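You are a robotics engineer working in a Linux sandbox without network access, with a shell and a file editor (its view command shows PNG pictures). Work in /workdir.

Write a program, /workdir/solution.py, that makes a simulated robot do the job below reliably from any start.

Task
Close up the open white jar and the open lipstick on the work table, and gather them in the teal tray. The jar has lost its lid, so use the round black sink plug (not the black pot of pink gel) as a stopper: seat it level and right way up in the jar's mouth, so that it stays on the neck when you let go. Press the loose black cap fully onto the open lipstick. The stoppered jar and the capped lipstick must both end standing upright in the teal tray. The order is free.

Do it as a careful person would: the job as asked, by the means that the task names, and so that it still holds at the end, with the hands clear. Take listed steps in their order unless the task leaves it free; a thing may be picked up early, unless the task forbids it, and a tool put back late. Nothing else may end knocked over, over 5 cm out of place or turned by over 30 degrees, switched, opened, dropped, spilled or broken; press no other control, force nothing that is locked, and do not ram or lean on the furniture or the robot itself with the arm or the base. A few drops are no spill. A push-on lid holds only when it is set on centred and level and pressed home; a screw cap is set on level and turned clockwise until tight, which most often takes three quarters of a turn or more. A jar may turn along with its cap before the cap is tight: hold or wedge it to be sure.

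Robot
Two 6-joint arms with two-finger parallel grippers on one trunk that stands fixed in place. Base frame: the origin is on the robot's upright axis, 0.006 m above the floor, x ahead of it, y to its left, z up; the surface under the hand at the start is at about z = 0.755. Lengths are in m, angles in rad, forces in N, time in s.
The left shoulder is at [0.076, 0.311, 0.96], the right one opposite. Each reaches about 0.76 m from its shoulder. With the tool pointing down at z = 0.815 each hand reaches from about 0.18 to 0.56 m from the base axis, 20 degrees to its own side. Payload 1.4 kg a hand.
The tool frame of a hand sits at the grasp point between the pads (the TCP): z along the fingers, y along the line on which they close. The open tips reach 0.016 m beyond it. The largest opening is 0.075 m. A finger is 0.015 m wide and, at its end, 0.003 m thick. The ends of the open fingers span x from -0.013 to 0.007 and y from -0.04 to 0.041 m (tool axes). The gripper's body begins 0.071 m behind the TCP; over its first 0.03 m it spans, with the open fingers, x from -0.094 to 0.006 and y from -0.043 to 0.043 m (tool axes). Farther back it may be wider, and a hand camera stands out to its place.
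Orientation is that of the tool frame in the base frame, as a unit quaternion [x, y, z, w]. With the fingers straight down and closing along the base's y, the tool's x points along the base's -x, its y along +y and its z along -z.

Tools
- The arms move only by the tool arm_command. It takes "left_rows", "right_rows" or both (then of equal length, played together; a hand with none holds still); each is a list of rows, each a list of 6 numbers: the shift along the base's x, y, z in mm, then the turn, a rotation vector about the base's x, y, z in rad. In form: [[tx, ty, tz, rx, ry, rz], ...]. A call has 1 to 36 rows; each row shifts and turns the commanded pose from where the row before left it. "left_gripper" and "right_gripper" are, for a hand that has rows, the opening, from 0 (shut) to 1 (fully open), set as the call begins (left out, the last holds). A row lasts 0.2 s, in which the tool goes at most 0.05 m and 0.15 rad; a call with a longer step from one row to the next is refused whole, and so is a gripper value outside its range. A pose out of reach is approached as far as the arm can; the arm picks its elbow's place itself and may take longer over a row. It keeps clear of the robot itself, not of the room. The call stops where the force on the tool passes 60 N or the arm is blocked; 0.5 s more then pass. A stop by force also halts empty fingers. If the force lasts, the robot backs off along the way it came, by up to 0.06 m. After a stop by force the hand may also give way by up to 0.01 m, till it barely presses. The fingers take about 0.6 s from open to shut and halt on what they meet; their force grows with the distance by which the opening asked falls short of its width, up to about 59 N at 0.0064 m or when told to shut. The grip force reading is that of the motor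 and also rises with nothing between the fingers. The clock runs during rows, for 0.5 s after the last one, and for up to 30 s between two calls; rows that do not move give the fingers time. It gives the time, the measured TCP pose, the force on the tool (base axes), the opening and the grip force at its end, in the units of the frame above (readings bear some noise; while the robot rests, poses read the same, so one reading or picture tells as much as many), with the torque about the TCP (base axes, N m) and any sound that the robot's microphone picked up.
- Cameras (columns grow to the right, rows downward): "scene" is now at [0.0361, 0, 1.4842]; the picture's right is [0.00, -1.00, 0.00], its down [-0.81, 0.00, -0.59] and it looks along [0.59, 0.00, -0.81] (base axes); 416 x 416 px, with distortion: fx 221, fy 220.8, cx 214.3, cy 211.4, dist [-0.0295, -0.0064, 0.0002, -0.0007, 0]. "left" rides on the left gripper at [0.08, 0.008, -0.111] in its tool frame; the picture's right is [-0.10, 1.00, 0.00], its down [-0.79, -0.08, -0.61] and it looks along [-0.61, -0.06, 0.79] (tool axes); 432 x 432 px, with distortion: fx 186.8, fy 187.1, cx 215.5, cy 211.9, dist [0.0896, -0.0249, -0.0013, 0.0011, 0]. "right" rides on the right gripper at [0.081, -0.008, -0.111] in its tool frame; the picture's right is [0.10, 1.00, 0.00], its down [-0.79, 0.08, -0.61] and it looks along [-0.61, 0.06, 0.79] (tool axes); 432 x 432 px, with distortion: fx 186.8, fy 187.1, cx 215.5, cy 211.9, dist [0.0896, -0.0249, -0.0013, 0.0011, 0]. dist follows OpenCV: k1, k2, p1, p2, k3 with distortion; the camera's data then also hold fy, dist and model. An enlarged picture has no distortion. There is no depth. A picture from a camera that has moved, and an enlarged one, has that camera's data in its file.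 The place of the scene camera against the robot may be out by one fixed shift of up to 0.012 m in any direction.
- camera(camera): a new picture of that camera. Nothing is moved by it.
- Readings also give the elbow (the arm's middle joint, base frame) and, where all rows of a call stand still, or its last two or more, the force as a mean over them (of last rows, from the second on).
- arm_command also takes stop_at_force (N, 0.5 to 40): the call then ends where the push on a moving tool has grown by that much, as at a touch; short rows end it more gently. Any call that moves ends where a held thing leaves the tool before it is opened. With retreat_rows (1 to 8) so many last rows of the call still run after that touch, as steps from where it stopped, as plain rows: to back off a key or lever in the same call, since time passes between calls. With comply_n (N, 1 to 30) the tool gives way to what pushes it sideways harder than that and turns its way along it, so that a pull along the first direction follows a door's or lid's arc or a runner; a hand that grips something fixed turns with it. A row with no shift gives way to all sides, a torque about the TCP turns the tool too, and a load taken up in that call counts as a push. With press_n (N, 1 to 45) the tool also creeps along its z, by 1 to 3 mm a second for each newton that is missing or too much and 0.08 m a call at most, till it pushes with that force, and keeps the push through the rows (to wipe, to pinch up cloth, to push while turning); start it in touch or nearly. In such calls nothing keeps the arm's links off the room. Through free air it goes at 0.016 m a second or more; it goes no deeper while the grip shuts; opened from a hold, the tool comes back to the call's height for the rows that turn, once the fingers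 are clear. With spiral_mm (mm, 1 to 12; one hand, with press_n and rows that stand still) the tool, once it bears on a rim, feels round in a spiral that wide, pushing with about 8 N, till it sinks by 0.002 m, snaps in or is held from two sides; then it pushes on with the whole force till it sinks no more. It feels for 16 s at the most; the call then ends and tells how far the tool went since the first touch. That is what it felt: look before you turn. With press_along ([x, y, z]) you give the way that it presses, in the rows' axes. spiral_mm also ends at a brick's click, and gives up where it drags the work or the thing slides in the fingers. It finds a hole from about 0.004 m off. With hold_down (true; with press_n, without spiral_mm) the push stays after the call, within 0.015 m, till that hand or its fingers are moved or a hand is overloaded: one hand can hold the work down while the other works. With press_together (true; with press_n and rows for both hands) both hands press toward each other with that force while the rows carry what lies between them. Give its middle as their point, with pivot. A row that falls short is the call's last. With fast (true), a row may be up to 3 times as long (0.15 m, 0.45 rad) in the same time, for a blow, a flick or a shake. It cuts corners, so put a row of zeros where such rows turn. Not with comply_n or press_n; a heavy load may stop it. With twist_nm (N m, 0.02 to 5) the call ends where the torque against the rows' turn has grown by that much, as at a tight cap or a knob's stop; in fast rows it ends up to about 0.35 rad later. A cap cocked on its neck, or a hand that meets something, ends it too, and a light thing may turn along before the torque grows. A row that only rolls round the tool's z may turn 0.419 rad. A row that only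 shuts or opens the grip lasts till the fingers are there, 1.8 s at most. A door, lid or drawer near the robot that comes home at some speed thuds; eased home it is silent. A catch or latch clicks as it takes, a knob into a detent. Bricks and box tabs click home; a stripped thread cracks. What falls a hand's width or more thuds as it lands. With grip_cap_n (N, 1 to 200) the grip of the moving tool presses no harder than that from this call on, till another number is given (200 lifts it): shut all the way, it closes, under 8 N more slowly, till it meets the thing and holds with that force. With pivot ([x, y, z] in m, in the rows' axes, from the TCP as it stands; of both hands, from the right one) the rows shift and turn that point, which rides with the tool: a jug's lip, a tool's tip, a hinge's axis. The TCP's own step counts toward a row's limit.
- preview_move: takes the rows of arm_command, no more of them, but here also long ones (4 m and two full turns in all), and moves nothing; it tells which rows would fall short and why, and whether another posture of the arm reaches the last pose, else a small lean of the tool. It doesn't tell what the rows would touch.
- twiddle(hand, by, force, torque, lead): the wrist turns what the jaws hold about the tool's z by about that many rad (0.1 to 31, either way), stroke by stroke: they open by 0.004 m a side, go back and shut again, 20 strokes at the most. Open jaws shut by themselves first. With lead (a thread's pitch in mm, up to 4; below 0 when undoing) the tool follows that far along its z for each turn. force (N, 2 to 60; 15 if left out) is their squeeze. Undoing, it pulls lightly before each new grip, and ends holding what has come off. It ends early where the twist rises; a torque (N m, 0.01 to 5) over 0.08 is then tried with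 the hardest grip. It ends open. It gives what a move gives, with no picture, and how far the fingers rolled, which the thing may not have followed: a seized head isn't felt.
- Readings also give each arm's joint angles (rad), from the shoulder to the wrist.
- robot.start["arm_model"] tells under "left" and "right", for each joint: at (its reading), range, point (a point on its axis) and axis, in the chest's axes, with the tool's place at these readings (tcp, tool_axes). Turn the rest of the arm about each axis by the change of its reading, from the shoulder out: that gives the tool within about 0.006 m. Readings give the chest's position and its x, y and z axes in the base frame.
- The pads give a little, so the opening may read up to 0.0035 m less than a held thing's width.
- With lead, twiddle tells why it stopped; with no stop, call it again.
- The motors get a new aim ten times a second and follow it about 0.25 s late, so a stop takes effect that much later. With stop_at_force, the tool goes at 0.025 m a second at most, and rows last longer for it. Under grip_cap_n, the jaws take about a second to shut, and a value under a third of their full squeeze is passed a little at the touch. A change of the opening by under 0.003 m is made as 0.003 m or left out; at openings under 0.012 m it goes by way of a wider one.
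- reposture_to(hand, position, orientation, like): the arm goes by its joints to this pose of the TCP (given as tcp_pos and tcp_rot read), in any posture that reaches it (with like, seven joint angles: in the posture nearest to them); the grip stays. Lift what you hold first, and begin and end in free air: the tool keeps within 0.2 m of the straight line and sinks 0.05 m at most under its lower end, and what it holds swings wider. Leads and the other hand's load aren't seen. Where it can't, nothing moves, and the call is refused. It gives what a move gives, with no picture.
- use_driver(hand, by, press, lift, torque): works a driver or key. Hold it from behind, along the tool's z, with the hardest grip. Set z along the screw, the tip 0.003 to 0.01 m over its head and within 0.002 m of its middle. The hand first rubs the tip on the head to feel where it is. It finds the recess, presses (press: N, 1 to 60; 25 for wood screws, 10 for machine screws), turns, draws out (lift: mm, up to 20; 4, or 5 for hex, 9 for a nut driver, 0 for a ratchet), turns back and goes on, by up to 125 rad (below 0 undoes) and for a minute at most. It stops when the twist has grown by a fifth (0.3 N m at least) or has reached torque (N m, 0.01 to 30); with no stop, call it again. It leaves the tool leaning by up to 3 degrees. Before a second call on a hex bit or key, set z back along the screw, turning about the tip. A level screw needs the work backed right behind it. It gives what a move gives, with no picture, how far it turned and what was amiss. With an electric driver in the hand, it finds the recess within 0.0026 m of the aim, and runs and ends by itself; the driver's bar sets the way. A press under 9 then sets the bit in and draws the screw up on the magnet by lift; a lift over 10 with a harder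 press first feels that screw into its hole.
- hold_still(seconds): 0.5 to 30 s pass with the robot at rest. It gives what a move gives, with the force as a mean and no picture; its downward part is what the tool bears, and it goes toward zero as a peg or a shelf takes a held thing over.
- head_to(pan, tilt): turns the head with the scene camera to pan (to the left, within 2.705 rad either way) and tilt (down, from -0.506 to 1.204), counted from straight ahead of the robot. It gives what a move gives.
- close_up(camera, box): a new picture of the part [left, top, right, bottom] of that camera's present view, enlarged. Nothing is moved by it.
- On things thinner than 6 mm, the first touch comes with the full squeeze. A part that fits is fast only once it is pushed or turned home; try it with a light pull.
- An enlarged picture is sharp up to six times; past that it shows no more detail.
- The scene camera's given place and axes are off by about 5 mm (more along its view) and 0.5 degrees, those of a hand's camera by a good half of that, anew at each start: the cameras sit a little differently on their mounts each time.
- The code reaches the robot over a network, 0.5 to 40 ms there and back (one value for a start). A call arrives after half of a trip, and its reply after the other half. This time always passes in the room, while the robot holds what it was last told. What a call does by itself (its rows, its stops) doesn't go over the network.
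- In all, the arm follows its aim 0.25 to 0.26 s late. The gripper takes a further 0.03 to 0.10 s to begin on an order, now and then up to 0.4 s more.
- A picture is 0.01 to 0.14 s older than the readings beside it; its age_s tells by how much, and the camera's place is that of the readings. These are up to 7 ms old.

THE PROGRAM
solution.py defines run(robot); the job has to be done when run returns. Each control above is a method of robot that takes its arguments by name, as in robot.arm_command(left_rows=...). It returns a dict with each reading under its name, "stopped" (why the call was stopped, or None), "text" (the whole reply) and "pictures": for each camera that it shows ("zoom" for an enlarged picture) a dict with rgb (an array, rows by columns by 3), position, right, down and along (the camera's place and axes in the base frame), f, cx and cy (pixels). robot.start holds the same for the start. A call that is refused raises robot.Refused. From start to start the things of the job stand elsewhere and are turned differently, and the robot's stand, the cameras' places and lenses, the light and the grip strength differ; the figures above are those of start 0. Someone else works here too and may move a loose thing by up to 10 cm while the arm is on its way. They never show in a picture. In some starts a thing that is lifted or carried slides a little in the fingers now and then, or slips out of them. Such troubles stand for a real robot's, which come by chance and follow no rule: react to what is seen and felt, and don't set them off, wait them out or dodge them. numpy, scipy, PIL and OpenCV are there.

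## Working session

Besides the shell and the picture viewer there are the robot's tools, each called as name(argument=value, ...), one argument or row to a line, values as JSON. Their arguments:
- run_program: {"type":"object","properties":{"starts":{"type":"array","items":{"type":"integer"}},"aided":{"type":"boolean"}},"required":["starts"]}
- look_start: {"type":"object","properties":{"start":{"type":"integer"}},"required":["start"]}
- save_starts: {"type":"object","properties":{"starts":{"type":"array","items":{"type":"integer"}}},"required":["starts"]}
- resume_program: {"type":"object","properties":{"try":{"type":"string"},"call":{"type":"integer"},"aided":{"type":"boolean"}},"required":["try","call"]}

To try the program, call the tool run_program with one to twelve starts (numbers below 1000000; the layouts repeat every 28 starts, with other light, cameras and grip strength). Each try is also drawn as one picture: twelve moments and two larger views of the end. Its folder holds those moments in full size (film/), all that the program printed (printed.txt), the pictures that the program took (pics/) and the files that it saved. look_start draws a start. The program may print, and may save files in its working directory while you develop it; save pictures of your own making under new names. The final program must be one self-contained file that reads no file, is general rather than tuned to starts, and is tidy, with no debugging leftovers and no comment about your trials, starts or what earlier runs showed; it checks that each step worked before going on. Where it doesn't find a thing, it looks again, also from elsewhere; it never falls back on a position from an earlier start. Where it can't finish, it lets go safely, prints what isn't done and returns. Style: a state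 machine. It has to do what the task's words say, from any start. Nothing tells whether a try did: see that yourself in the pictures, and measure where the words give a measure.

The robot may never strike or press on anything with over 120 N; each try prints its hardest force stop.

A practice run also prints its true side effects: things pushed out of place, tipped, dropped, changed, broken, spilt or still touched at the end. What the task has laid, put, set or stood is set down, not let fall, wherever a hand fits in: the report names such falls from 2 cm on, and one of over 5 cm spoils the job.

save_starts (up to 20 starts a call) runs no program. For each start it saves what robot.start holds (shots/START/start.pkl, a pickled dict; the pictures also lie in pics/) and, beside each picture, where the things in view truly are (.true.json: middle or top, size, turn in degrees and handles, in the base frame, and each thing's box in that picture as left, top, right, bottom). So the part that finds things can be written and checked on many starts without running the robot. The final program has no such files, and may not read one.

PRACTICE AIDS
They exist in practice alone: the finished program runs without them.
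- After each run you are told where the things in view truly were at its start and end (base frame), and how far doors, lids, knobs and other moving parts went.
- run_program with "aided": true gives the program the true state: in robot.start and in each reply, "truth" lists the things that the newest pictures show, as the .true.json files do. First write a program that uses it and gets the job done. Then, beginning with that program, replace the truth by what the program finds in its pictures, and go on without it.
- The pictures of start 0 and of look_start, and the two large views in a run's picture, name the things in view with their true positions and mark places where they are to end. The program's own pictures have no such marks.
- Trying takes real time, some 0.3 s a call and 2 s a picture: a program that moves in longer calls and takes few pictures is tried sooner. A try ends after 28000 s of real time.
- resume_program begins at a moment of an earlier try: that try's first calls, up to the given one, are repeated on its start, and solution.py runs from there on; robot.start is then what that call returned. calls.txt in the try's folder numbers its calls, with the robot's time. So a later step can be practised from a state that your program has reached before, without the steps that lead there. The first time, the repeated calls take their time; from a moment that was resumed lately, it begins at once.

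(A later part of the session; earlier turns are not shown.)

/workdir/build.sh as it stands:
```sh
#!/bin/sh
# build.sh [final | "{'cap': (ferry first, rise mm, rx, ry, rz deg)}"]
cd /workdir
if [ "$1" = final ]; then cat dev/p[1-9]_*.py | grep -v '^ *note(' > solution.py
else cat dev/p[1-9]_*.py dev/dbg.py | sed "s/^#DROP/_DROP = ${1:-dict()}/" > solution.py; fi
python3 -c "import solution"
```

```bash
cd /workdir && ./build.sh final && wc solution.py && sed -n 1,480p solution.py
```

```text
 1460  8732 72504 solution.py
"""Cap the lipstick, stopper the white jar with the sink plug, and stand both in the teal tray.

Things are found by sliding colour templates of their shapes over enlarged pictures, and are
measured by fitting the shapes' outlines to the edges there. The arms are soft and their readings
are off, so every fine move is made relative to what the hand's own camera sees. The job itself is
a state machine (class Job) that looks at the table again after every step.
"""
import collections
import contextlib
import functools
import itertools

import cv2
import numpy as np
from scipy.spatial import cKDTree
from scipy.spatial.transform import Rotation

MM = 0.001
DEG = np.pi / 180
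UP = np.array([0.0, 0.0, 1.0])
COMPASS = np.arange(0, 360, 15) * DEG
LEVEL = 0.76            # the table top by definition; the cameras' and arms' heights are fitted to it
CRUISE = LEVEL + 0.15   # an empty hand passes over everything at this height


# ------------------------------------------------------------------------------------ geometry

def turn(vector):
    """Rotation matrix of a rotation vector."""
    return cv2.Rodrigues(np.asarray(vector, float))[0]


def turn_vector(matrix):
    return Rotation.from_matrix(matrix).as_rotvec()


def norm(vector):
    return float(np.linalg.norm(vector))


def wrap(angle, period=2 * np.pi):
    return (angle + period / 2) % period - period / 2


def swing(source, target):
    """The shortest rotation that takes one unit vector to another."""
    axis = np.cross(source, target)
    return turn(axis / max(norm(axis), 1e-9) * np.arctan2(norm(axis), np.dot(source, target)))


class Pose:
    """A position p and an orientation R."""

    def __init__(self, p=(0, 0, 0), R=None):
        self.p = np.array(p, float)
        self.R = np.eye(3) if R is None else R

    def __matmul__(self, other):
        return Pose(self.p + self.R @ other.p, self.R @ other.R)

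    def apply(self, points):
        return np.asarray(points) @ self.R.T + self.p

    def inverse(self):
        return Pose(-self.p @ self.R, self.R.T)

    def shifted(self, shift):
        return Pose(self.p + shift, self.R)

    def raised(self, height):
        return self.shifted(UP * height)

    def at_height(self, z):
        return self.raised(z - self.p[2])

    def stepped(self, step):
        """This pose after a shift (step[:3]) and a turn about its own origin (step[3:])."""
        return Pose(self.p + step[:3], turn(step[3:]) @ self.R)

    def step_to(self, other):
        return np.r_[other.p - self.p, turn_vector(other.R @ self.R.T)]

    def levelled(self):
        return Pose(self.p, swing(self.R[:, 2], UP) @ self.R)

    @property
    def tilt(self):
        return float(np.arccos(np.clip(self.R[2, 2], -1, 1)))

    @property
    def lying(self):
        return abs(self.R[2, 2]) < 0.9

    @property
    def yaw(self):
        """The compass direction of the x axis, or of the z axis if that is lying."""
        return float(np.arctan2(*self.R[1::-1, 2 if self.lying else 0]))


# -------------------------------------------------------------------------------------- shapes

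def lathed(*profile, sides=48):
    """Points of a round solid, from (radius, height) pairs in mm."""
    a = np.linspace(0, 2 * np.pi, sides, endpoint=False)
    return np.vstack([np.c_[r * np.cos(a), r * np.sin(a), np.full_like(a, z)] for r, z in profile]) * MM


def boxed(length, width, corner, *profile):
    """Points of a box with round corners, from (inset, height) pairs in mm."""
    a = np.concatenate([np.linspace(0, np.pi / 2, 7) + k * np.pi / 2 for k in range(4)])
    centres = np.repeat([[1, 1], [-1, 1], [-1, -1], [1, -1]], 7, axis=0) * [length / 2 - corner, width / 2 - corner]
    return np.vstack([np.c_[centres + (corner - inset) * np.c_[np.cos(a), np.sin(a)], np.full_like(a, z)]
                      for inset, z in profile]) * MM


def rounded_block(width, low, high, radius):
    a = np.linspace(0, np.pi / 2, 5)
    insets, rises = radius * (1 - np.sin(a)), radius * (1 - np.cos(a))
    return boxed(width, width, radius, *zip(insets, low + rises), *zip(insets, high - rises))


class Shape:
    """Convex coloured parts stacked along z, with the origin in the middle of the foot."""

    def __init__(self, name, parts, marks, period=None, grip=(0, 0)):
        self.name = name
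        self.parts = parts          # (colour, points)
        self.marks = marks          # the colours by which it is found
        self.period = period        # the turn after which it looks the same; None if round
        self.grip_height, self.grip_width = np.multiply(grip, MM)
        self.points = np.vstack([points for _, points in parts])
        self.height = self.points[:, 2].max()
        self.radius = np.linalg.norm(self.points[:, :2], axis=1).max()
        self.middle = UP * self.height / 2
        self.rests = [0, 90 * DEG] if self.height > 2 * self.radius else [0]            # the tilts at which it may be found
        self.boxes = np.array([[self.points.min(axis=0), self.points.max(axis=0)]])     # what a hand keeps clear of

    def resting(self, tilt, yaws=None):
        """Poses in which it rests on z = 0 at this tilt, with its middle above the origin."""
        if yaws is None:
            yaws = COMPASS if tilt else COMPASS[COMPASS < (self.period or DEG)]
        for yaw in yaws:
            rotation = turn(UP * yaw) @ turn([0, tilt, 0])
            yield self.grounded(Pose(-rotation @ self.middle, rotation))

    def grounded(self, pose):
        return pose.raised(-pose.apply(self.points)[:, 2].min())


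def fingers(width):
    """The two fingers at this opening, in the tool's frame."""
    tip = [[5.5, 0, 16], [6, 2.6, 16], [-5.5, 0, 16]]
    knuckle = [[-21, 0, -2], [4, 0, -2], [5.5, 7.7, -10.7]]
    root = [[-40.4, 0, -45], [2, 0, -45], [4.2, 23.3, -45]]
    parts = [("black", (np.array(points) * MM + [0, width / 2, 0]) * [1, side, 1])
             for side in (1, -1) for points in (tip + knuckle, knuckle + root)]
    return Shape("fingers", parts, ["black"])


SHOULDER, SLEEVE_TOP = 30 * MM, 46.2 * MM       # heights on the lipstick
TRAY_FLOOR, TRAY_INSIDE = 3.5 * MM, np.array([68, 48]) * MM

CAP = Shape("cap", [("black", rounded_block(19.6, 0, 44, 2.7))], ["black"], 90 * DEG, grip=(28, 19.6))
LIPSTICK = Shape("open lipstick", [("gold", rounded_block(19, 0, 29.8, 2.75)),
                                   ("gold", lathed((7, 29.8), (7, 46.2), sides=12)),
                                   ("red", lathed((5.4, 46.2), (5.4, 59.8), (1.8, 66.3), sides=12))],
                 ["gold", "red"], 90 * DEG, grip=(24, 19))
CAPPED = Shape("capped lipstick", [("gold", rounded_block(19, 0, 29.8, 2.75)),
                                   ("black", rounded_block(19.6, 30.3, 74.3, 2.7))],
               ["gold", "black"], 90 * DEG, grip=(50, 19.6))
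PLUG = Shape("plug", [("black", lathed((23.6, 0), (23.6, 4.2), (18.8, 7))),
                      ("chrome", lathed((4.8, 7), (4.8, 17))),
                      ("chrome", lathed((5, 17), (9.9, 19), (9.9, 22.2), (6.6, 26.3), (1, 27)))],
             ["black"], grip=(22, 20))
JAR = Shape("jar", [("white", lathed((21.9, 0), (28.1, 5.7), (28.1, 42.6), (21.9, 60))),
                    ("navy", lathed((23.1, 57.6), (24.8, 58.3), (25.5, 60), (24.8, 61.7))),
                    ("white", lathed((22.55, 61), (22.55, 80.4))),
                    ("hollow", lathed((20, 80.4)))], ["navy", "hollow"], grip=(74, 45))
TRAY = Shape("tray", [("teal", boxed(149.8, 109.9, 6, (0.85, 0), (0, 18), (1, 19.9)))], ["teal"], 180 * DEG)
TRAY.boxes = MM * np.array([[[68, -55, 0], [75, 55, 20]], [[-75, -55, 0], [-68, 55, 20]],
                            [[-75, 48, 0], [75, 55, 20]], [[-75, -55, 0], [75, -48, 20]]])

# The lids, what they go on, and the heights at which they can come to sit there.
PERCHES = {CAP: (LIPSTICK, [SHOULDER, SLEEVE_TOP]), PLUG: (JAR, [JAR.height])}


# -------------------------------------------------------------------------------------- vision

def tones(rgb):
    """Logarithms of brightness, of red over green and of green over blue."""
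    log = np.log(np.asarray(rgb, np.float32) + 10)
    return np.stack([log.max(axis=-1), log[..., 0] - log[..., 1], log[..., 1] - log[..., 2]], axis=-1)


def ramp(x, zero, one):
    return np.clip((x - zero) / (one - zero), 0, 1)


# How much a pixel looks like each colour, from its tones relative to those of the table.
# The lipstick's black and gold mirror the tray, so both may have a teal tint.
COLOURS = {
    "wood": lambda v, r, y: ramp(np.maximum(abs(r), abs(y)), 0.2, 0.1) * ramp(v, -0.8, -0.6),
    "black": lambda v, r, y: (ramp(v, -0.55, -0.95) * ramp(r, 0.5, 0.25) * ramp(y, 0.6, 0.3)
                              * np.maximum(ramp(r, -0.7, -0.5), ramp(v, -1.15, -1.5))),
    "gold": lambda v, r, y: ramp(y - 0.45 * np.minimum(r, 0), 0.2, 0.55) * ramp(r, 0.7, 0.45),
    "red": lambda v, r, y: ramp(r, 0.4, 0.7) * ramp(y, 0.3, 0.0),
    "navy": lambda v, r, y: (ramp(r + y - 0.45 * ramp(v, -0.8, -1.3), -0.45, -0.8)
                             * ramp(y - r, 0.3, 0.1) * ramp(v, -0.1, -0.4)),
    "teal": lambda v, r, y: ramp(r, -0.35, -0.6) * ramp(y - r, -0.1, 0.1) * ramp(y, 0.2, 0.0),
    "hollow": lambda v, r, y: ramp(v, -0.15, -0.55) * ramp(r + y, 0.1, -0.1) * ramp(r + y, -1.0, -0.75),
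}


def table_tone(rgb, expected=None):
    """The tones of the wooden table top in a picture."""
    t = tones(rgb[::4, ::4]).reshape(-1, 3)
    if expected is None:
        wood = (t[:, 1] + t[:, 2] > 0.1) & (t[:, 1] < 0.55) & (t[:, 1] > -0.15) & (t[:, 2] < 0.7)
        wood &= t[:, 0] > np.percentile(t[:, 0], 90) - 0.45
    else:
        wood = (np.abs(t[:, 1:] - expected[1:]).max(axis=1) < 0.15) & (t[:, 0] > expected[0] - 0.9)
    if wood.mean() < 0.04:
        return np.median(t, axis=0) if expected is None else expected
    return np.median(t[wood], axis=0)


def slack(across=0.0, height=0.0, tilt=0.0, yaw=0.0):
    """How far a pose may be off, from mm and degrees."""
    return np.maximum(np.r_[across * MM, across * MM, height * MM, tilt * DEG, tilt * DEG, yaw * DEG], 1e-6)


class Body:
    """A shape at a pose, and how well the pictures bear that out."""

    def __init__(self, shape, pose, doubt=None):
        self.shape, self.pose = shape, pose
        self.doubt = doubt          # None: only hides other things, and is not fitted
        self.match = 0.0            # agreement of the colours, 0 to 1
        self.support = 0.0          # share of the outline that lies on edges

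    @property
    def middle(self):
        return self.pose.apply(self.shape.middle)

    @property
    def points(self):
        return self.pose.apply(self.shape.points)

    @property
    def score(self):
        return self.match * self.support

    def within(self, across, height, tilt, yaw):
        """Set the doubt, in mm and degrees. A round thing that stands upright shows no turn."""
        self.doubt = slack(across, height, tilt, yaw if self.shape.period or self.pose.lying else 0)
        return self

    def parts_seen_from(self, eye):
        """The parts from back to front. Seen at a low angle, the uppermost face of the lipstick's case is a mirror."""
        eye, up = self.pose.inverse().apply(eye), np.round(self.pose.R[2])
        parts = sorted(self.shape.parts, key=lambda part: -abs(part[1][:, 2].mean() - eye[2]))
        if self.shape in (CAP, CAPPED) or self.shape is LIPSTICK and self.pose.lying:
            heights = self.shape.points @ up
            face = self.shape.points[heights > heights.max() - MM]
            sight = eye - face.mean(axis=0)
            if sight @ up < np.sin(35 * DEG) * norm(sight):
                parts.append(("gloss", face))
        return parts

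    def distances(self, points):
        local = self.pose.inverse().apply(points)
        if self.shape.period is None:
            local = np.c_[np.hypot(local[:, 0], local[:, 1]), np.zeros(len(local)), local[:, 2]]
        local, low, high = local[:, None], self.shape.boxes[:, 0], self.shape.boxes[:, 1]
        return np.linalg.norm(local - np.clip(local, low, high), axis=2).min(axis=1)


class View:
    """An undistorted picture. The camera sits at `mount` on whatever has the pose `pose`."""

    def __init__(self, picture, pose, mount, doubt, table=None):
        self.rgb = np.asarray(picture["rgb"], np.float32)
        self.f, self.centre = picture["f"], np.array([picture["cx"], picture["cy"]])
        self.size = self.rgb.shape[0]
        self.pose, self.mount, self.doubt = pose, mount, doubt
        self.table = table_tone(self.rgb, table)
        self._tones = tones(cv2.GaussianBlur(self.rgb, (0, 0), 0.6)) - self.table
        self._maps = {}

    @property
    def camera(self):
        return self.pose @ self.mount

    def project(self, points):
        local = self.camera.inverse().apply(points)
        return local[..., :2] / np.maximum(local[..., 2:], 0.01) * self.f + self.centre

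    def ray(self, pixel):
        return self.camera.R @ np.r_[(pixel - self.centre) / self.f, 1]

    def on_level(self, pixel, z):
        ray, origin = self.ray(pixel), self.camera.p
        return origin + ray * (z - origin[2]) / min(ray[2], -0.05)

    def scale(self, point):
        """Pixels per metre at a point."""
        return self.f / max(self.camera.inverse().apply(point)[2], 0.01)

    def colour(self, name):
        if name not in self._maps:
            self._maps[name] = COLOURS[name](*np.moveaxis(self._tones, -1, 0)).astype(np.float32)
        return self._maps[name]


def layers(view, bodies):
    """(body, colour, outline in space, outline in the picture) of all parts, back to front."""
    result = []
    for body in bodies:
        for colour, points in body.parts_seen_from(view.camera.p):
            points = body.pose.apply(points)
            pixels = view.project(points)
            hull = cv2.convexHull(pixels.astype(np.float32), returnPoints=False)[:, 0]
            result.append((body, colour, points[hull], pixels[hull]))
    return result


def paint(parts, size, origin=0, zoom=1.0):
    """A picture of which part is in front at each pixel; len(parts) where there is none."""
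    image = np.full((size[1], size[0]), len(parts), np.uint8)
    for index, (_, _, _, pixels) in enumerate(parts):
        cv2.fillConvexPoly(image, np.round(((pixels + 0.5) * zoom - 0.5 - origin) * 16).astype(np.int32), index, shift=4)
    return image


def slide(view, body, reach, scene=None):
    """Slide a body's colour template up to `reach` pixels; return the best match and its shift."""
    parts = layers(view, scene or [body])
    own = np.vstack([pixels for owner, _, _, pixels in parts if owner is body])
    zoom = 1 / max(1, round(view.scale(body.middle) * MM))
    band = max(2, round(3 * MM * view.scale(body.middle) * zoom))
    low = np.floor(own.min(axis=0) * zoom).astype(int) - band - 1
    size = np.ceil(own.max(axis=0) * zoom).astype(int) + band + 2 - low
    reach = int(reach * zoom) + 1
    if size.max() > 3 * view.size:
        return 0.0, np.zeros(2)
    labels = paint(parts, size, low, zoom)
    first = [owner for owner, *_ in parts].index(body)
    window = np.float32([[1, 0, reach - low[0]], [0, 1, reach - low[1]]])
    disc = cv2.getStructuringElement(cv2.MORPH_ELLIPSE, (2 * band + 1, 2 * band + 1))
    score = 1.0
    for mark in body.shape.marks:
        inside = np.float32([owner is body and colour == mark for owner, colour, *_ in parts] + [0])[labels]
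        telling = np.float32([colour not in (mark, "chrome", "gloss") and (owner is body or index < first)
                              for index, (owner, colour, *_) in enumerate(parts)] + [1])[labels]
        around = cv2.dilate(inside, disc) * telling
        if inside.sum() < 8 or around.sum() < 8:
            continue
        seen = cv2.resize(view.colour(mark), None, fx=zoom, fy=zoom, interpolation=cv2.INTER_AREA)
        seen = cv2.warpAffine(seen, window, tuple(int(n) for n in size + 2 * reach), flags=cv2.INTER_NEAREST,
                              borderValue=0.4)
        contrast = cv2.matchTemplate(seen, inside / inside.sum() - around / around.sum(), cv2.TM_CCORR)
        score = score * np.maximum(contrast, 1e-4) ** (1 / len(body.shape.marks))
    if np.isscalar(score):
        return 0.0, np.zeros(2)
    _, best, _, place = cv2.minMaxLoc(score)
    return best, (np.array(place) - reach) / zoom


class Edges:
    """Points on a body's visible outline in one view, and the edges that lie across each."""

    STEP = 0.5      # pixels between samples across the outline
    KEEP = 4        # edges kept for each point
    BLURRED = {"red": "gold", "gloss": "black"}     # borders that reflections make unreliable
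    ALONE = {"black": 0.3, "teal": 1.0}             # how surely a colour does not go on beyond the outline

    def __init__(self, view, body, parts, labels, reach):
        self.view, self.body = view, body
        colours = np.array([colour for _, colour, *_ in parts] + ["none"])
        spacing = np.clip(view.scale(body.middle) * 0.8 * MM, 1.5, 5.0)
        rows = [self._trace(index, part, colours, labels, spacing, reach)
                for index, part in enumerate(parts) if part[0] is body]
        points, self.pixels, self.normals, self.offsets, self.strengths = (np.concatenate(x) for x in zip(*rows))
        self.local = body.pose.inverse().apply(points)

    def _trace(self, index, part, colours, labels, spacing, reach):
        _, colour, corners, outline = part
        sides = np.roll(outline, -1, axis=0) - outline
        lengths = np.linalg.norm(sides, axis=1) + 1e-9
        ends = np.cumsum(lengths)
        at = np.arange(spacing / 2, ends[-1], spacing)
        side = np.searchsorted(ends, at)
        share = 1 - (ends[side] - at) / lengths[side]
        points = corners[side] + (np.roll(corners, -1, axis=0) - corners)[side] * share[:, None]
        normals = sides[side, ::-1] * [1, -1] / lengths[side, None]
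        pixels = self.view.project(points)

        def label(distance):
            x, y = np.clip(np.round(pixels + normals * distance).astype(int), 0, self.view.size - 1).T
            return labels[y, x]

        outer = label(2.0)
        keep = (label(-1.0) == index) & (colours[outer] != colour) & ((outer < index) | (colours[outer] == "none"))
        keep &= colours[outer] != self.BLURRED.get(colour)
        keep &= ((pixels > 3) & (pixels < self.view.size - 4)).all(axis=1)
        return (points[keep], pixels[keep], normals[keep], *self._search(colour, pixels[keep], normals[keep], reach))

    def _search(self, colour, pixels, normals, reach):
        if not len(pixels):
            return np.zeros((2, 0, self.KEEP))
        along = np.arange(-reach - 3, reach + 3.01, self.STEP)
        line = pixels[:, None] + normals[:, None] * along[None, :, None]
        beside = (normals[:, ::-1] * [1, -1])[:, None]
        profile = np.mean([cv2.remap(self.view.rgb, (line + beside * k).astype(np.float32), None, cv2.INTER_LINEAR,
                                     borderMode=cv2.BORDER_REPLICATE) for k in (-1, 0, 1)], axis=0)
        profile = cv2.GaussianBlur(profile, (5, 1), 0.9)
        change = np.linalg.norm(np.gradient(profile, self.STEP, axis=1), axis=2)
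        before, here, after = change[:, 3:-5], change[:, 4:-4], change[:, 5:-3]
        sharpness = here - 0.5 * np.minimum(change[:, :-8], change[:, 8:])
        strength = ramp(sharpness / (profile[:, 4:-4].max(axis=2) + 20), 0.02, 0.2) * ((here >= before) & (here > after))
        if colour in COLOURS:
            like = COLOURS[colour](*np.moveaxis(tones(profile) - self.view.table, -1, 0))
            if colour in ("black", "navy", "hollow"):
                light = np.log(profile.sum(axis=2) + 30)
                strength *= ramp(light[:, 5:-3] - light[:, 3:-5], -0.03, 0.03)
            strength *= (0.15 + 0.85 * like[:, :-8]) * (1 - self.ALONE.get(colour, 0.85) * like[:, 8:])
        offset = along[4:-4] + self.STEP * np.clip((before - after) / (2 * np.minimum(before - 2 * here + after, -1e-6)),
                                                   -0.5, 0.5)
        best = np.argsort(-strength, axis=1)[:, :self.KEEP]
        return np.take_along_axis(offset, best, 1), np.take_along_axis(strength, best, 1)

    def misses(self, width):
        """For each point: pixels to its likeliest edge, and how far that edge is trusted."""
        moved = ((self.view.project(self.body.pose.apply(self.local)) - self.pixels) * self.normals).sum(axis=1)
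        gaps = self.offsets - moved[:, None]
        likelihood = self.strengths * np.exp(-0.5 * (gaps / width) ** 2)
        rows, best = np.arange(len(gaps)), likelihood.argmax(axis=1)
        return gaps[rows, best], likelihood[rows, best] / (likelihood[rows, best] + 0.15)

    def slopes(self):
        """How each point moves across the outline with a step of the body, and with one of the view."""
        camera, points = self.view.camera, self.body.pose.apply(self.local)
        local = camera.inverse().apply(points)
        depth = local[:, 2:]
        pull = np.c_[self.normals, -(self.normals * local[:, :2]).sum(axis=1, keepdims=True) / depth]
        pull = pull * self.view.f / depth @ camera.R.T
        return (np.c_[pull, np.cross(points - self.body.pose.p, pull)],
                -np.c_[pull, np.cross(points - self.view.pose.p, pull)])

    @property
    def support(self):
        gaps, trust = self.misses(1.5)
        limit = max(1.0, 0.3 * MM * self.view.scale(self.body.middle))
        return float(np.mean((np.abs(gaps) < limit) & (trust > 0.15))) if len(gaps) >= 12 else 0.0


def fit(views, bodies, reach=2.5 * MM):
    """Adjust bodies (listed back to front) and views, each within its doubt, until outlines lie on edges.

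    Returns the final Edges by (view, body)."""
    fitted = [body for body in bodies if body.doubt is not None]
    nodes = fitted + views
    priors = [node.pose for node in nodes]
    stiffness = np.concatenate([node.doubt for node in nodes]) ** -2.0
    slot = {node: np.arange(6 * i, 6 * i + 6) for i, node in enumerate(nodes)}
    for share in (1.0, 0.6, 0.3, 0.12, 0.05):
        traced, widths = {}, {}
        for view in views:
            parts = layers(view, bodies)
            labels = paint(parts, (view.size, view.size))
            for body in fitted:
                widths[view, body] = max(0.7, 0.7 * share * reach * view.scale(body.middle))
                traced[view, body] = Edges(view, body, parts, labels, int(2.5 * widths[view, body]) + 2)
        for _ in range(4):
            normal = np.diag(stiffness)
            pull = stiffness * np.concatenate([node.pose.step_to(prior) for node, prior in zip(nodes, priors)])
            for (view, body), edges in traced.items():
                gaps, trust = edges.misses(widths[view, body])
                slopes, slots = np.hstack(edges.slopes()), np.r_[slot[body], slot[view]]
                noise = np.hypot(1.5 * widths[view, body], 0.5 * MM * view.scale(body.middle))
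```

```bash
cd /workdir && sed -n 480,960p solution.py
```

```text
                noise = np.hypot(1.5 * widths[view, body], 0.5 * MM * view.scale(body.middle))
                weighted = slopes.T * trust / noise ** 2
                normal[np.ix_(slots, slots)] += weighted @ slopes
                pull[slots] += weighted @ gaps
            step = np.linalg.solve(normal, pull)
            for node in nodes:
                node.pose = node.pose.stepped(step[slot[node]])
    for body in fitted:
        body.support = traced[views[0], body].support
        body.match = slide(views[0], body, 0, bodies)[0]
    return traced


def best_fit(view, scene, body, guesses, reach):
    """Fit a body from each guess, first within a wide reach, and keep the best result. The first guess is favoured."""
    results = []
    for body.pose in guesses:
        if reach:
            fit([view], scene, reach)
        fit([view], scene)
        rank = body.match ** 0.5 * body.support ** 3 * (1 if results else 1.3)
        results.append((rank, body.pose, body.match, body.support))
        if body.match > 0.5 and body.support > 0.92:
            break
    _, body.pose, body.match, body.support = max(results, key=lambda result: result[0])


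def sweep(view, shape, tilt, level, cells=3):
    """Search a whole view for a shape that rests at this tilt and level; best first."""
    found = []
    for cell in itertools.product(range(cells), repeat=2):
        pixel = (np.array(cell) + 0.5) * view.size / cells
        trials = []
        for pose in shape.resting(tilt):
            body = Body(shape, pose.raised(level))
            body.pose = body.pose.shifted(view.on_level(pixel, body.middle[2]) - body.middle)
            body.match, shift = slide(view, body, view.size / cells / 2)
            body.pose = body.pose.shifted(view.on_level(pixel + shift, body.middle[2]) - body.middle)
            trials.append(body)
        found.append(max(trials, key=lambda body: body.match))
    return sorted(found, key=lambda body: -body.match)



# ---------------------------------------------------------------------------------------- arms

class Setback(Exception):
    """A step did not work out; the job takes stock and tries again."""


def camera_pose(picture):
    axes = np.c_[picture["right"], picture["down"], picture["along"]]
    return Pose(picture["position"], Rotation.from_matrix(axes).as_matrix())


def attitude(heading, lean):
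    """The tool's orientation with the fingers leaning from straight down toward a heading."""
    return turn(UP * heading) @ turn([0, np.pi - lean, 0])


def heading_of(rotation):
    return np.arctan2(-rotation[0, 1], rotation[1, 1])


def hand_spheres(width):
    """Centres (tool frame) and radii of balls around the fingers and, with a margin, the body and the camera."""
    half = width / 2 / MM
    one_side = np.array([[0, half + 1, 11, 5], [-5, half + 1, -4, 8], [-14, half + 4, -28, 15], [-20, half + 8, -52, 22],
                         [-18, 22, -95, 30], [-85, 20, -85, 42], [90, 4, -124, 44]]) * MM
    balls = np.vstack([one_side, one_side * [1, -1, 1, 1]])
    return balls[:, :3], balls[:, 3]


def squared(held):
    """The nearest pose (tool frame) in which a held thing sits square and centred between the pads."""
    angle = np.arctan2(held.pose.R[1, 1], held.pose.R[1, 0])
    if held.shape.period:
        angle -= wrap(angle, held.shape.period)
    face = held.pose.R @ turn(UP * angle)[:, 0]
    return Pose(held.pose.p * [1, 0, 1], swing(face, [0, 1, 0]) @ held.pose.R)


class Arm:
    """One arm. `reading` is the pose that the robot reports; all other poses are corrected by sight."""

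    JOINTS = [0, 1, 3, 4, 5, 6]
    FINE = [0, 1, 3]                                        # among these: shoulder yaw, shoulder pitch, wrist pitch
    EASY = np.array([0, 0.4, 1.6, 0.7, 1.57, 0])            # a posture far from all limits
    STIFFNESS = np.array([80, 80, 80, 10, 10, 10])          # N m / rad
    PLAY = 12 * MM                                          # how far the command travels up or down before the arm does
    OPENING = 75 * MM
    PAD = np.array([-2, 0, 6]) * MM                         # where the fingers pinch, in the tool's frame

    def __init__(self, robot, side):
        self.robot, self.side = robot, side
        self.sign = 1 if side == "left" else -1
        model = robot.start["arm_model"][side]
        chest = Pose(robot.start["chest position"], Rotation.from_matrix(robot.start["chest axes"]).as_matrix().T)
        self.zero, self.limits = np.array(model["at"])[self.JOINTS], np.array(model["range"])[self.JOINTS]
        self.limits[2, 0] = 0.5                             # the elbow stays bent
        self.pivots = chest.apply(model["point"])[self.JOINTS]
        self.axes = [chest.R @ model["axis"][j] / norm(model["axis"][j]) for j in self.JOINTS]
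        self.tool = chest @ Pose(model["tcp"], Rotation.from_matrix(model["tool_axes"]).as_matrix().T)
        self.error = np.zeros(6)                            # the step from the reading to the true pose
        self.proven = np.zeros(6)                           # that step at the end of the last errand
        self.held = None                                    # a Body in the tool's frame
        self.parked = self.calibrated = False
        self.heard = ""                                     # the sounds so far
        self.read(robot.start)
        self.mount = self.reading.inverse() @ camera_pose(robot.start["pictures"][side])

    def read(self, reply):
        rotation = Rotation.from_quat(reply[self.side + "_tcp_rot"]).as_matrix()
        self.reading = Pose(reply[self.side + "_tcp_pos"], rotation)
        self.width = reply[self.side + "_gripper_width"]
        self.heard += str(reply.get("heard") or "")

    @property
    def pose(self):
        return self.reading.stepped(self.error)

    @property
    def load(self):
        """The pose of the held thing."""
        return self.pose @ self.held.pose

    def heading_to(self, point):
        return np.arctan2(*(point - self.pivots[0])[1::-1])

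    def chain(self, angles):
        """The tool's pose at these joint angles, and its Jacobian."""
        link, axes, pivots = Pose(), [], []
        for axis, pivot, angle in zip(self.axes, self.pivots, angles - self.zero):
            axes.append(link.R @ axis)
            pivots.append(link.apply(pivot))
            rotation = turn(axis * angle)
            link = link @ Pose(pivot - rotation @ pivot, rotation)
        tool = link @ self.tool
        return tool, np.c_[np.cross(axes, tool.p - pivots), axes].T

    def posture(self, pose):
        """The joint angles for a pose, and by how much they stay off their limits (below 0: out of reach)."""
        angles = self.EASY.copy()
        for _ in range(16):
            tool, jacobian = self.chain(angles)
            miss = tool.step_to(pose)
            if norm(miss) < 1e-4:
                return angles, min((angles - self.limits[:, 0]).min(), (self.limits[:, 1] - angles).min())
            step = np.linalg.solve(jacobian.T @ jacobian + 1e-5 * np.eye(6), jacobian.T @ miss)
            angles += step * min(1, 0.5 / np.abs(step).max())
        return angles, -1.0

    def reaches(self, *poses, margin=0.2):
        return all(self.posture(pose.stepped(-self.error))[1] > margin for pose in poses)

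    def hemmed_in(self, shift):
        """Whether the other arm would be in the way of this shift."""
        return "other arm" in self.robot.preview_move(**{self.side + "_rows": [[*(shift / MM), 0, 0, 0]]})["text"]

    def step(self, step, pace=30 * MM, **options):
        """Shift (step[:3]) and turn (step[3:]) the commanded pose, easing in and out."""
        count = min(36, int(1.6 * max(norm(step[:3]) / pace, norm(step[3:]) / 0.13)) + 1)
        shares = np.sin((np.arange(count) + 0.5) * np.pi / count)
        options[self.side + "_rows"] = np.outer(shares / shares.sum(), np.r_[step[:3] / MM, step[3:]]).tolist()
        reply = self.robot.arm_command(**options)
        self.read(reply)
        if self.held and self.width < self.held.shape.grip_width - 12 * MM:
            name, self.held = self.held.shape.name, None
            raise Setback(f"the {name} slipped out of the fingers")
        if reply["stopped"]:
            raise Setback(f"the {self.side} arm was stopped: {reply['stopped']}")

    def shift(self, shift):
        self.step(np.r_[shift, 0, 0, 0], 15 * MM)

    def move(self, goal, pace=30 * MM, within=np.inf):
        """Go to a pose. Friction leaves the arm short, so top the move up, but by no more than friction explains."""
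        self.parked = False
        halfway = self.pose.stepped(self.pose.step_to(goal) / 2)
        by_joints = self.chain((self.posture(self.pose)[0] + self.posture(goal)[0]) / 2)[0]
        if norm(halfway.step_to(by_joints)[3:]) > 120 * DEG and self.reaches(self.pose, goal, margin=-0.2):
            self.step(self.pose.step_to(Pose(halfway.p, by_joints.R)), pace)        # the wrist has to roll the long way
        self.step(self.pose.step_to(goal), pace)
        extra = np.zeros(3)
        for _ in range(3):
            if norm(goal.p - self.pose.p) < within or norm(extra) > self.PLAY:
                break
            extra += goal.p - self.pose.p
            self.step(self.pose.step_to(goal), pace)

    def park(self):
        """Go aside, out of the head's view."""
        if not self.parked:
            if self.pose.p[2] < CRUISE:
                self.move(self.pose.at_height(CRUISE + 10 * MM))
            self.move(Pose([0.22, 0.47 * self.sign, 1.0], attitude(0, 0)), 45 * MM)
            self.parked, self.error = True, self.proven

    def grip(self, width, force=200):
        self.step(np.zeros(6), grip_cap_n=force, **{self.side + "_gripper": min(1.0, width / self.OPENING)})

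    def levers(self):
        """How the tool, and how the foot of its load, move with each joint."""
        jacobian = self.chain(self.posture(self.reading)[0])[1]
        return jacobian, jacobian[:3] + np.cross(jacobian[3:].T, self.load.p - self.pose.p).T

    def nudge(self, shift):
        """Shift the load a little with as few joints as possible, since each of them sticks and slips."""
        jacobian, foot = self.levers()
        self.step(jacobian[:, self.FINE] @ np.linalg.solve(foot[:, self.FINE], shift), 15 * MM)

    @property
    def arc(self):
        """How the load moves when the shoulder alone raises it by one unit."""
        arc = self.levers()[1][:, 1]
        return arc / arc[2]

    def ease_up(self, height):
        """Raise the load by the shoulder alone. In a straight move the other joints start first and drag it."""
        start = self.load.p[2]
        for _ in range(14):
            if self.load.p[2] < start + height:
                self.nudge(self.arc * 3 * MM)

    def push(self, force):
        """Bear down by so many more newtons. The soft joints give unevenly, so the step is not vertical."""
        jacobian, foot = self.levers()
        self.step(jacobian @ (foot[2] * -force / self.STIFFNESS), 6 * MM)

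# ------------------------------------------------------------------------- what is on the table

class Table:
    """What the cameras have shown of the things, in the frame of the head's camera."""

    SURE = {TRAY: 0.4, JAR: 0.14, PLUG: 0.62, LIPSTICK: 0.3, CAPPED: 0.3, CAP: 0.38}    # least score of a find

    def __init__(self, robot, arms):
        self.robot, self.arms = robot, arms
        self.head = None        # pose of the head's camera
        self.tone = None        # colour of the table top
        self.things = {}        # Body by Shape, where last seen
        self.missing = set()    # the shapes that the latest look did not find
        self.leeway = 50 * MM   # how far an arm can be from where it is thought to be
        self.clutter = None     # tree of the points that are not bare table, apart from those things
        self.dark = None        # tree of the black ones among them

    def pose_of(self, shape):
        """The pose of a thing; None stands for the table itself."""
        if shape and shape not in self.things.keys() - self.missing:
            raise Setback(f"cannot find the {shape.name}")
        return self.things[shape].pose if shape else Pose()

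    def other(self, arm):
        return next(other for other in self.arms if other is not arm)

    # ---- pictures

    def clear_view(self):
        for arm in self.arms:
            if not arm.held:
                arm.park()

    def zoom(self, camera, pose, mount, points, margin=0.0):
        """An enlarged view of some points with a margin around them."""
        lens = self.robot.start["pictures"][camera]
        size = len(lens["rgb"])
        local = (pose @ mount).inverse().apply(points)
        depth = np.maximum(local[:, 2:], 0.03)
        rays = np.clip(np.vstack([(local[:, :2] + side * margin) / depth for side in (-1, 1)]), -1.2, 1.2)
        spread = (rays ** 2).sum(axis=1, keepdims=True)
        pixels = rays * (1 + lens["dist"][0] * spread + lens["dist"][1] * spread ** 2) * lens["f"] + [lens["cx"], lens["cy"]]
        half = int(np.clip(np.ptp(pixels, axis=0).max() / 2, size / 12, size / 2))
        x, y = (int(n) for n in np.clip((pixels.min(axis=0) + pixels.max(axis=0)) / 2, half, size - half))
        reply = self.robot.close_up(camera=camera, box=[x - half, y - half, x + half, y + half])
        return View(reply["pictures"]["zoom"], pose, mount, slack(), self.tone)

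    def head_view(self, points, margin):
        return self.zoom("scene", self.head, Pose(), points, margin)

    def hand_view(self, arm, points, margin):
        return self.zoom(arm.side, arm.pose, arm.mount, points, margin)

    def overview(self):
        return [self.head_view([[0.435, y, LEVEL]], 0.22) for y in (0.22, 0, -0.22)]

    def scene(self, view, body):
        """A body among the other known things, back to front."""
        others = [Body(shape, thing.pose) for shape, thing in self.things.items()
                  if shape not in (body.shape, TRAY, *self.missing)
                  and view.camera.inverse().apply(thing.points)[:, 2].min() > 15 * MM]
        return sorted(others + [body], key=lambda thing: -norm(thing.middle - view.camera.p))

    # ---- setting up

    def aim_head(self):
        self.robot.head_to(pan=0.0, tilt=1.05)
        self.head = camera_pose(self.robot.camera(camera="scene")["pictures"]["scene"])
        self.tone = self.head_view([[0.43, 0, LEVEL]], 0.15).table

    def calibrate(self, arm):
        """Find where a hand's camera really sits, from how it sees the fingers."""
        body = Body(fingers(arm.width), arm.pose, slack(4, 4))
        view = self.hand_view(arm, arm.pose.apply([[0, 0, 8 * MM]]), arm.width / 2 + 16 * MM)
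        for reach in (8 * MM, 2 * MM):
            fit([view], [body], reach)
        arm.calibrated = body.support > 0.5
        if arm.calibrated:
            arm.mount = body.pose.inverse() @ view.camera

    # ---- finding things

    def measure(self, view, body, reach, turns=()):
        """Move a body to where a view shows it, up to `reach` away, also trying it turned by these angles."""
        scene = self.scene(view, body)
        shift = slide(view, body, reach * view.scale(body.middle), scene)[1]
        slid = body.pose.shifted(view.on_level(view.project(body.middle) + shift, body.middle[2]) - body.middle)
        guesses = [body.pose, slid] + [Pose(slid.p, turn(UP * angle) @ slid.R) for angle in turns]
        best_fit(view, scene, body, guesses, 5 * MM if body.shape is TRAY else 0)
        return body

    def confirm(self, look, shape, pose, trust=1.0):
        """Measure a thing in a close view of where it is expected; None if it is not there."""
        body = Body(shape, pose).within(10, 0 if self.things else 15, 0, 15)
        turns = np.radians([-22, 22, 45] if shape.period == 90 * DEG and not pose.lying else [])
        self.measure(look(body.points, 25 * MM), body, 15 * MM, turns)
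        return body if body.score * trust > self.SURE[shape] and body.support > 0.45 else None

    def revisit(self, shape):
        """Look for a thing where it was last seen, and for a lid also on what it belongs to."""
        if shape in self.things and (body := self.confirm(self.head_view, shape, self.things[shape].pose, 1.6)):
            return body
        vessel, heights = PERCHES.get(shape, (None, []))
        for height in heights if vessel in self.things else []:
            perch = self.things[vessel].pose @ Pose(UP * height)
            body = self.confirm(self.head_view, shape, perch, 1.3)
            if body and norm(body.pose.p - perch.p) < 0.4 * vessel.radius:
                return body
        return None

    def lookouts(self):
        """Cameras with their views of the table: the head's, the head's closer and wider, then each hand's."""
        look = self.head_view
        yield look, self.overview()
        yield look, [look([[x, y, LEVEL]], 0.17) for x in (0.33, 0.58) for y in np.linspace(-0.5, 0.5, 5)]
        for arm in self.arms:
            self.other(arm).park()
            arm.move(Pose([0.4, 0.3 * arm.sign, LEVEL + 0.2], attitude(-75 * DEG * arm.sign, 10 * DEG)))
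            if TRAY not in self.missing:
                with contextlib.suppress(Setback):
                    self.sight(arm, TRAY, 70 * MM, tilt=4, afar=True)
            look = functools.partial(self.hand_view, arm)
            yield look, [look([[0.45, y * arm.sign, LEVEL]], 0.17) for y in (0.2, 0, -0.25)]

    def plausible(self, body):
        """A thing can be neither inside another nor where there has always been clutter."""
        others = [thing for shape, thing in self.things.items() if shape not in (body.shape, TRAY, *self.missing)]
        if body.shape is not TRAY and any(thing.distances([body.middle])[0] < 4 * MM for thing in others):
            return False
        return not self.clutter or np.mean(self.clutter.query((body.points + body.middle)[:, :2] / 2)[0] < 4 * MM) < 0.3

    def search(self, shape, look, views):
        """The best find of a shape in some views, or None."""
        hints = []
        for view, tilt in itertools.product(views, shape.rests):
            trust = 1.0 if not tilt else 0.9 if self.clutter else 0.6
            for body in filter(self.plausible, sweep(view, shape, tilt, LEVEL)[:4]):
                self.measure(view, body.within(10, 0 if self.things else 15, 0, 10), 5 * MM)
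                hints.append((body.score * trust, body.pose, trust))
        hints = sorted(hints, key=lambda hint: -hint[0])[:4]
        finds = [self.confirm(look, shape, pose, trust) for score, pose, trust in hints
                 if score > 0.7 * max(self.SURE[shape], hints[0][0])]
        return max(filter(None, finds), key=lambda body: body.score, default=None)

    def enter(self, shape, body):
        if body:
            self.things[shape] = body
            self.missing.discard(shape)
        else:
            self.missing.add(shape)

    def forget_all_but(self, shapes):
        self.things = {shape: thing for shape, thing in self.things.items() if shape in shapes}
        self.missing.intersection_update(shapes)

    def take_stock(self, shapes, effort=None):
        """Look for each of these things where it is likely to be, and if need be from so many lookouts."""
        self.clear_view()
        for shape in reversed(shapes):
            self.enter(shape, self.revisit(shape))
        lookouts = itertools.islice(self.lookouts(), effort)
        while self.missing.intersection(shapes) and (lookout := next(lookouts, None)):
            look, views = lookout
            for shape in [shape for shape in shapes if shape in self.missing]:
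                body = self.search(shape, look, views)
                if body and not self.things:        # the first find tells how high the head is above the table
                    rise = LEVEL - body.points[:, 2].min()
                    self.head = self.head.raised(rise)
                    for node in views + [body]:
                        node.pose = node.pose.raised(rise)
                self.enter(shape, body)
        self.clear_view()

    def map_clutter(self):
        grid = np.array(list(itertools.product(np.arange(0.1, 0.85, 5 * MM), np.arange(-0.6, 0.6, 5 * MM), [LEVEL])))
        taken, black = np.zeros((2, len(grid)), bool)
        for view in self.overview():
            parts = layers(view, self.things.values())
            known = cv2.dilate(np.uint8(paint(parts, (view.size, view.size)) < len(parts)), np.ones((11, 11)))
            foreign = cv2.medianBlur(np.uint8((view.colour("wood") < 0.5) & (known == 0)), 5)
            x, y = np.clip(np.round(view.project(grid)).astype(int) + 1, 0, view.size + 1).T
            taken |= np.pad(foreign, 1)[y, x] > 0
            black |= np.pad(foreign * view.colour("black"), 1)[y, x] > 0.5
        self.clutter, self.dark = cKDTree(grid[taken, :2]), cKDTree(grid[black, :2])

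    # ---- guiding a hand

    def sight(self, arm, shape, reach, tilt=0.3, afar=False):
        """Correct an arm's pose by where its camera sees a resting thing, up to `reach` from the expected place.

        Close up, a correction larger than the arm's error can be means that the thing has moved."""
        known = self.things[shape].pose
        body = Body(shape, known).within(reach / MM, reach / MM, tilt, 2 + tilt)
        view = self.hand_view(arm, body.points, reach + 3 * MM)
        scene = self.scene(view, body) + self.hand(arm)
        shift = slide(view, body, reach * view.scale(body.middle), scene)[1]
        slid = known.shifted(view.camera.R[:, :2] @ shift / view.scale(body.middle))
        guesses = [known, slid, slid.raised(6 * MM)]        # a shadow draws the template toward the foot
        best_fit(view, scene, body, guesses, max(4 * MM, 0.2 * shape.radius) if reach > 10 * MM else 0)
        if body.support < (0.55 if shape is TRAY else 0.45) or body.match < 0.2:
            raise Setback(f"the {shape.name} is not where it was")
        error = arm.reading.step_to(known @ body.pose.inverse() @ arm.pose)
        if not afar and norm((error - arm.proven)[:3]) > self.leeway:
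            self.leeway += 8 * MM       # should this recur, it is the arm that is off
            raise Setback(f"the {shape.name} has been moved")
        arm.error = error

    def prove(self, arm):
        """Two things have agreed on this arm's error, which is mostly the head camera's and so common to both arms."""
        other = self.other(arm)
        if not arm.proven.any():
            other.proven = other.error = np.r_[arm.error[:3], 0, 0, 0]
            self.leeway = 35 * MM
        arm.proven = arm.error

    @staticmethod
    def hand(arm):
        held = [Body(arm.held.shape, arm.load)] if arm.held else []
        return held + [Body(fingers(arm.width), arm.pose)]

    def sight_load(self, arm):
        """Measure how the held thing sits in the fingers, in which it may have slid down."""
        hand = Pose(R=turn(-UP * heading_of(arm.pose.R)) @ arm.pose.R)      # turned so that the fingers close along y
        shape, seat = arm.held.shape, hand @ squared(arm.held)
        body = Body(shape, seat, np.r_[3 * MM, 0.7 * MM, 3 * MM, 1 * DEG, 2 * DEG, 1 * DEG])
        scene = [body, Body(fingers(arm.width), hand)]
        view = self.zoom(arm.side, hand, arm.mount, np.vstack([body.points, body.points - UP * 15 * MM]), 8 * MM)

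        def likeness(pose):
            body.pose = pose
            return slide(view, body, 1.5 * MM * view.scale(body.middle), scene)[0]

        slid = max((seat.raised(-slip * MM) for slip in range(-9, 33, 3)), key=likeness)
        best_fit(view, scene, body, [seat, slid, slid.raised(6 * MM)], 4 * MM)
        if body.support < 0.45 or body.match < 0.2:
            raise Setback(f"cannot make out the {shape.name} in the fingers")
        arm.held.pose = hand.inverse() @ body.pose

    def sight_pair(self, arm, helper, free):
        """Measure the held cap against the lipstick from two sides.

        While the lipstick stands `free` it shows which way is up; after that the resting helper does."""
        cap, hand = self.hand(arm)
        known = self.things[LIPSTICK]
        stick = Body(LIPSTICK, known.pose, slack(3, 3, 3, 3))
        cap.doubt = slack(2, 2, 3, 0.5) if free else slack(0.5, 1, 0, 0)
        points = np.vstack([stick.points, cap.points])
        views = [self.hand_view(viewer, points, 5 * MM) for viewer in (arm, helper)]
        views[1].doubt = slack(2, 2, 1, 1) if free else slack(1, 1, 0.1, 0.1)
        edges = fit(views, [stick, cap, hand], 4 * MM)
        if min(stick.support, cap.support, edges[views[1], stick].support) < 0.35:
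            raise Setback("lost sight of the lipstick under the cap")
```

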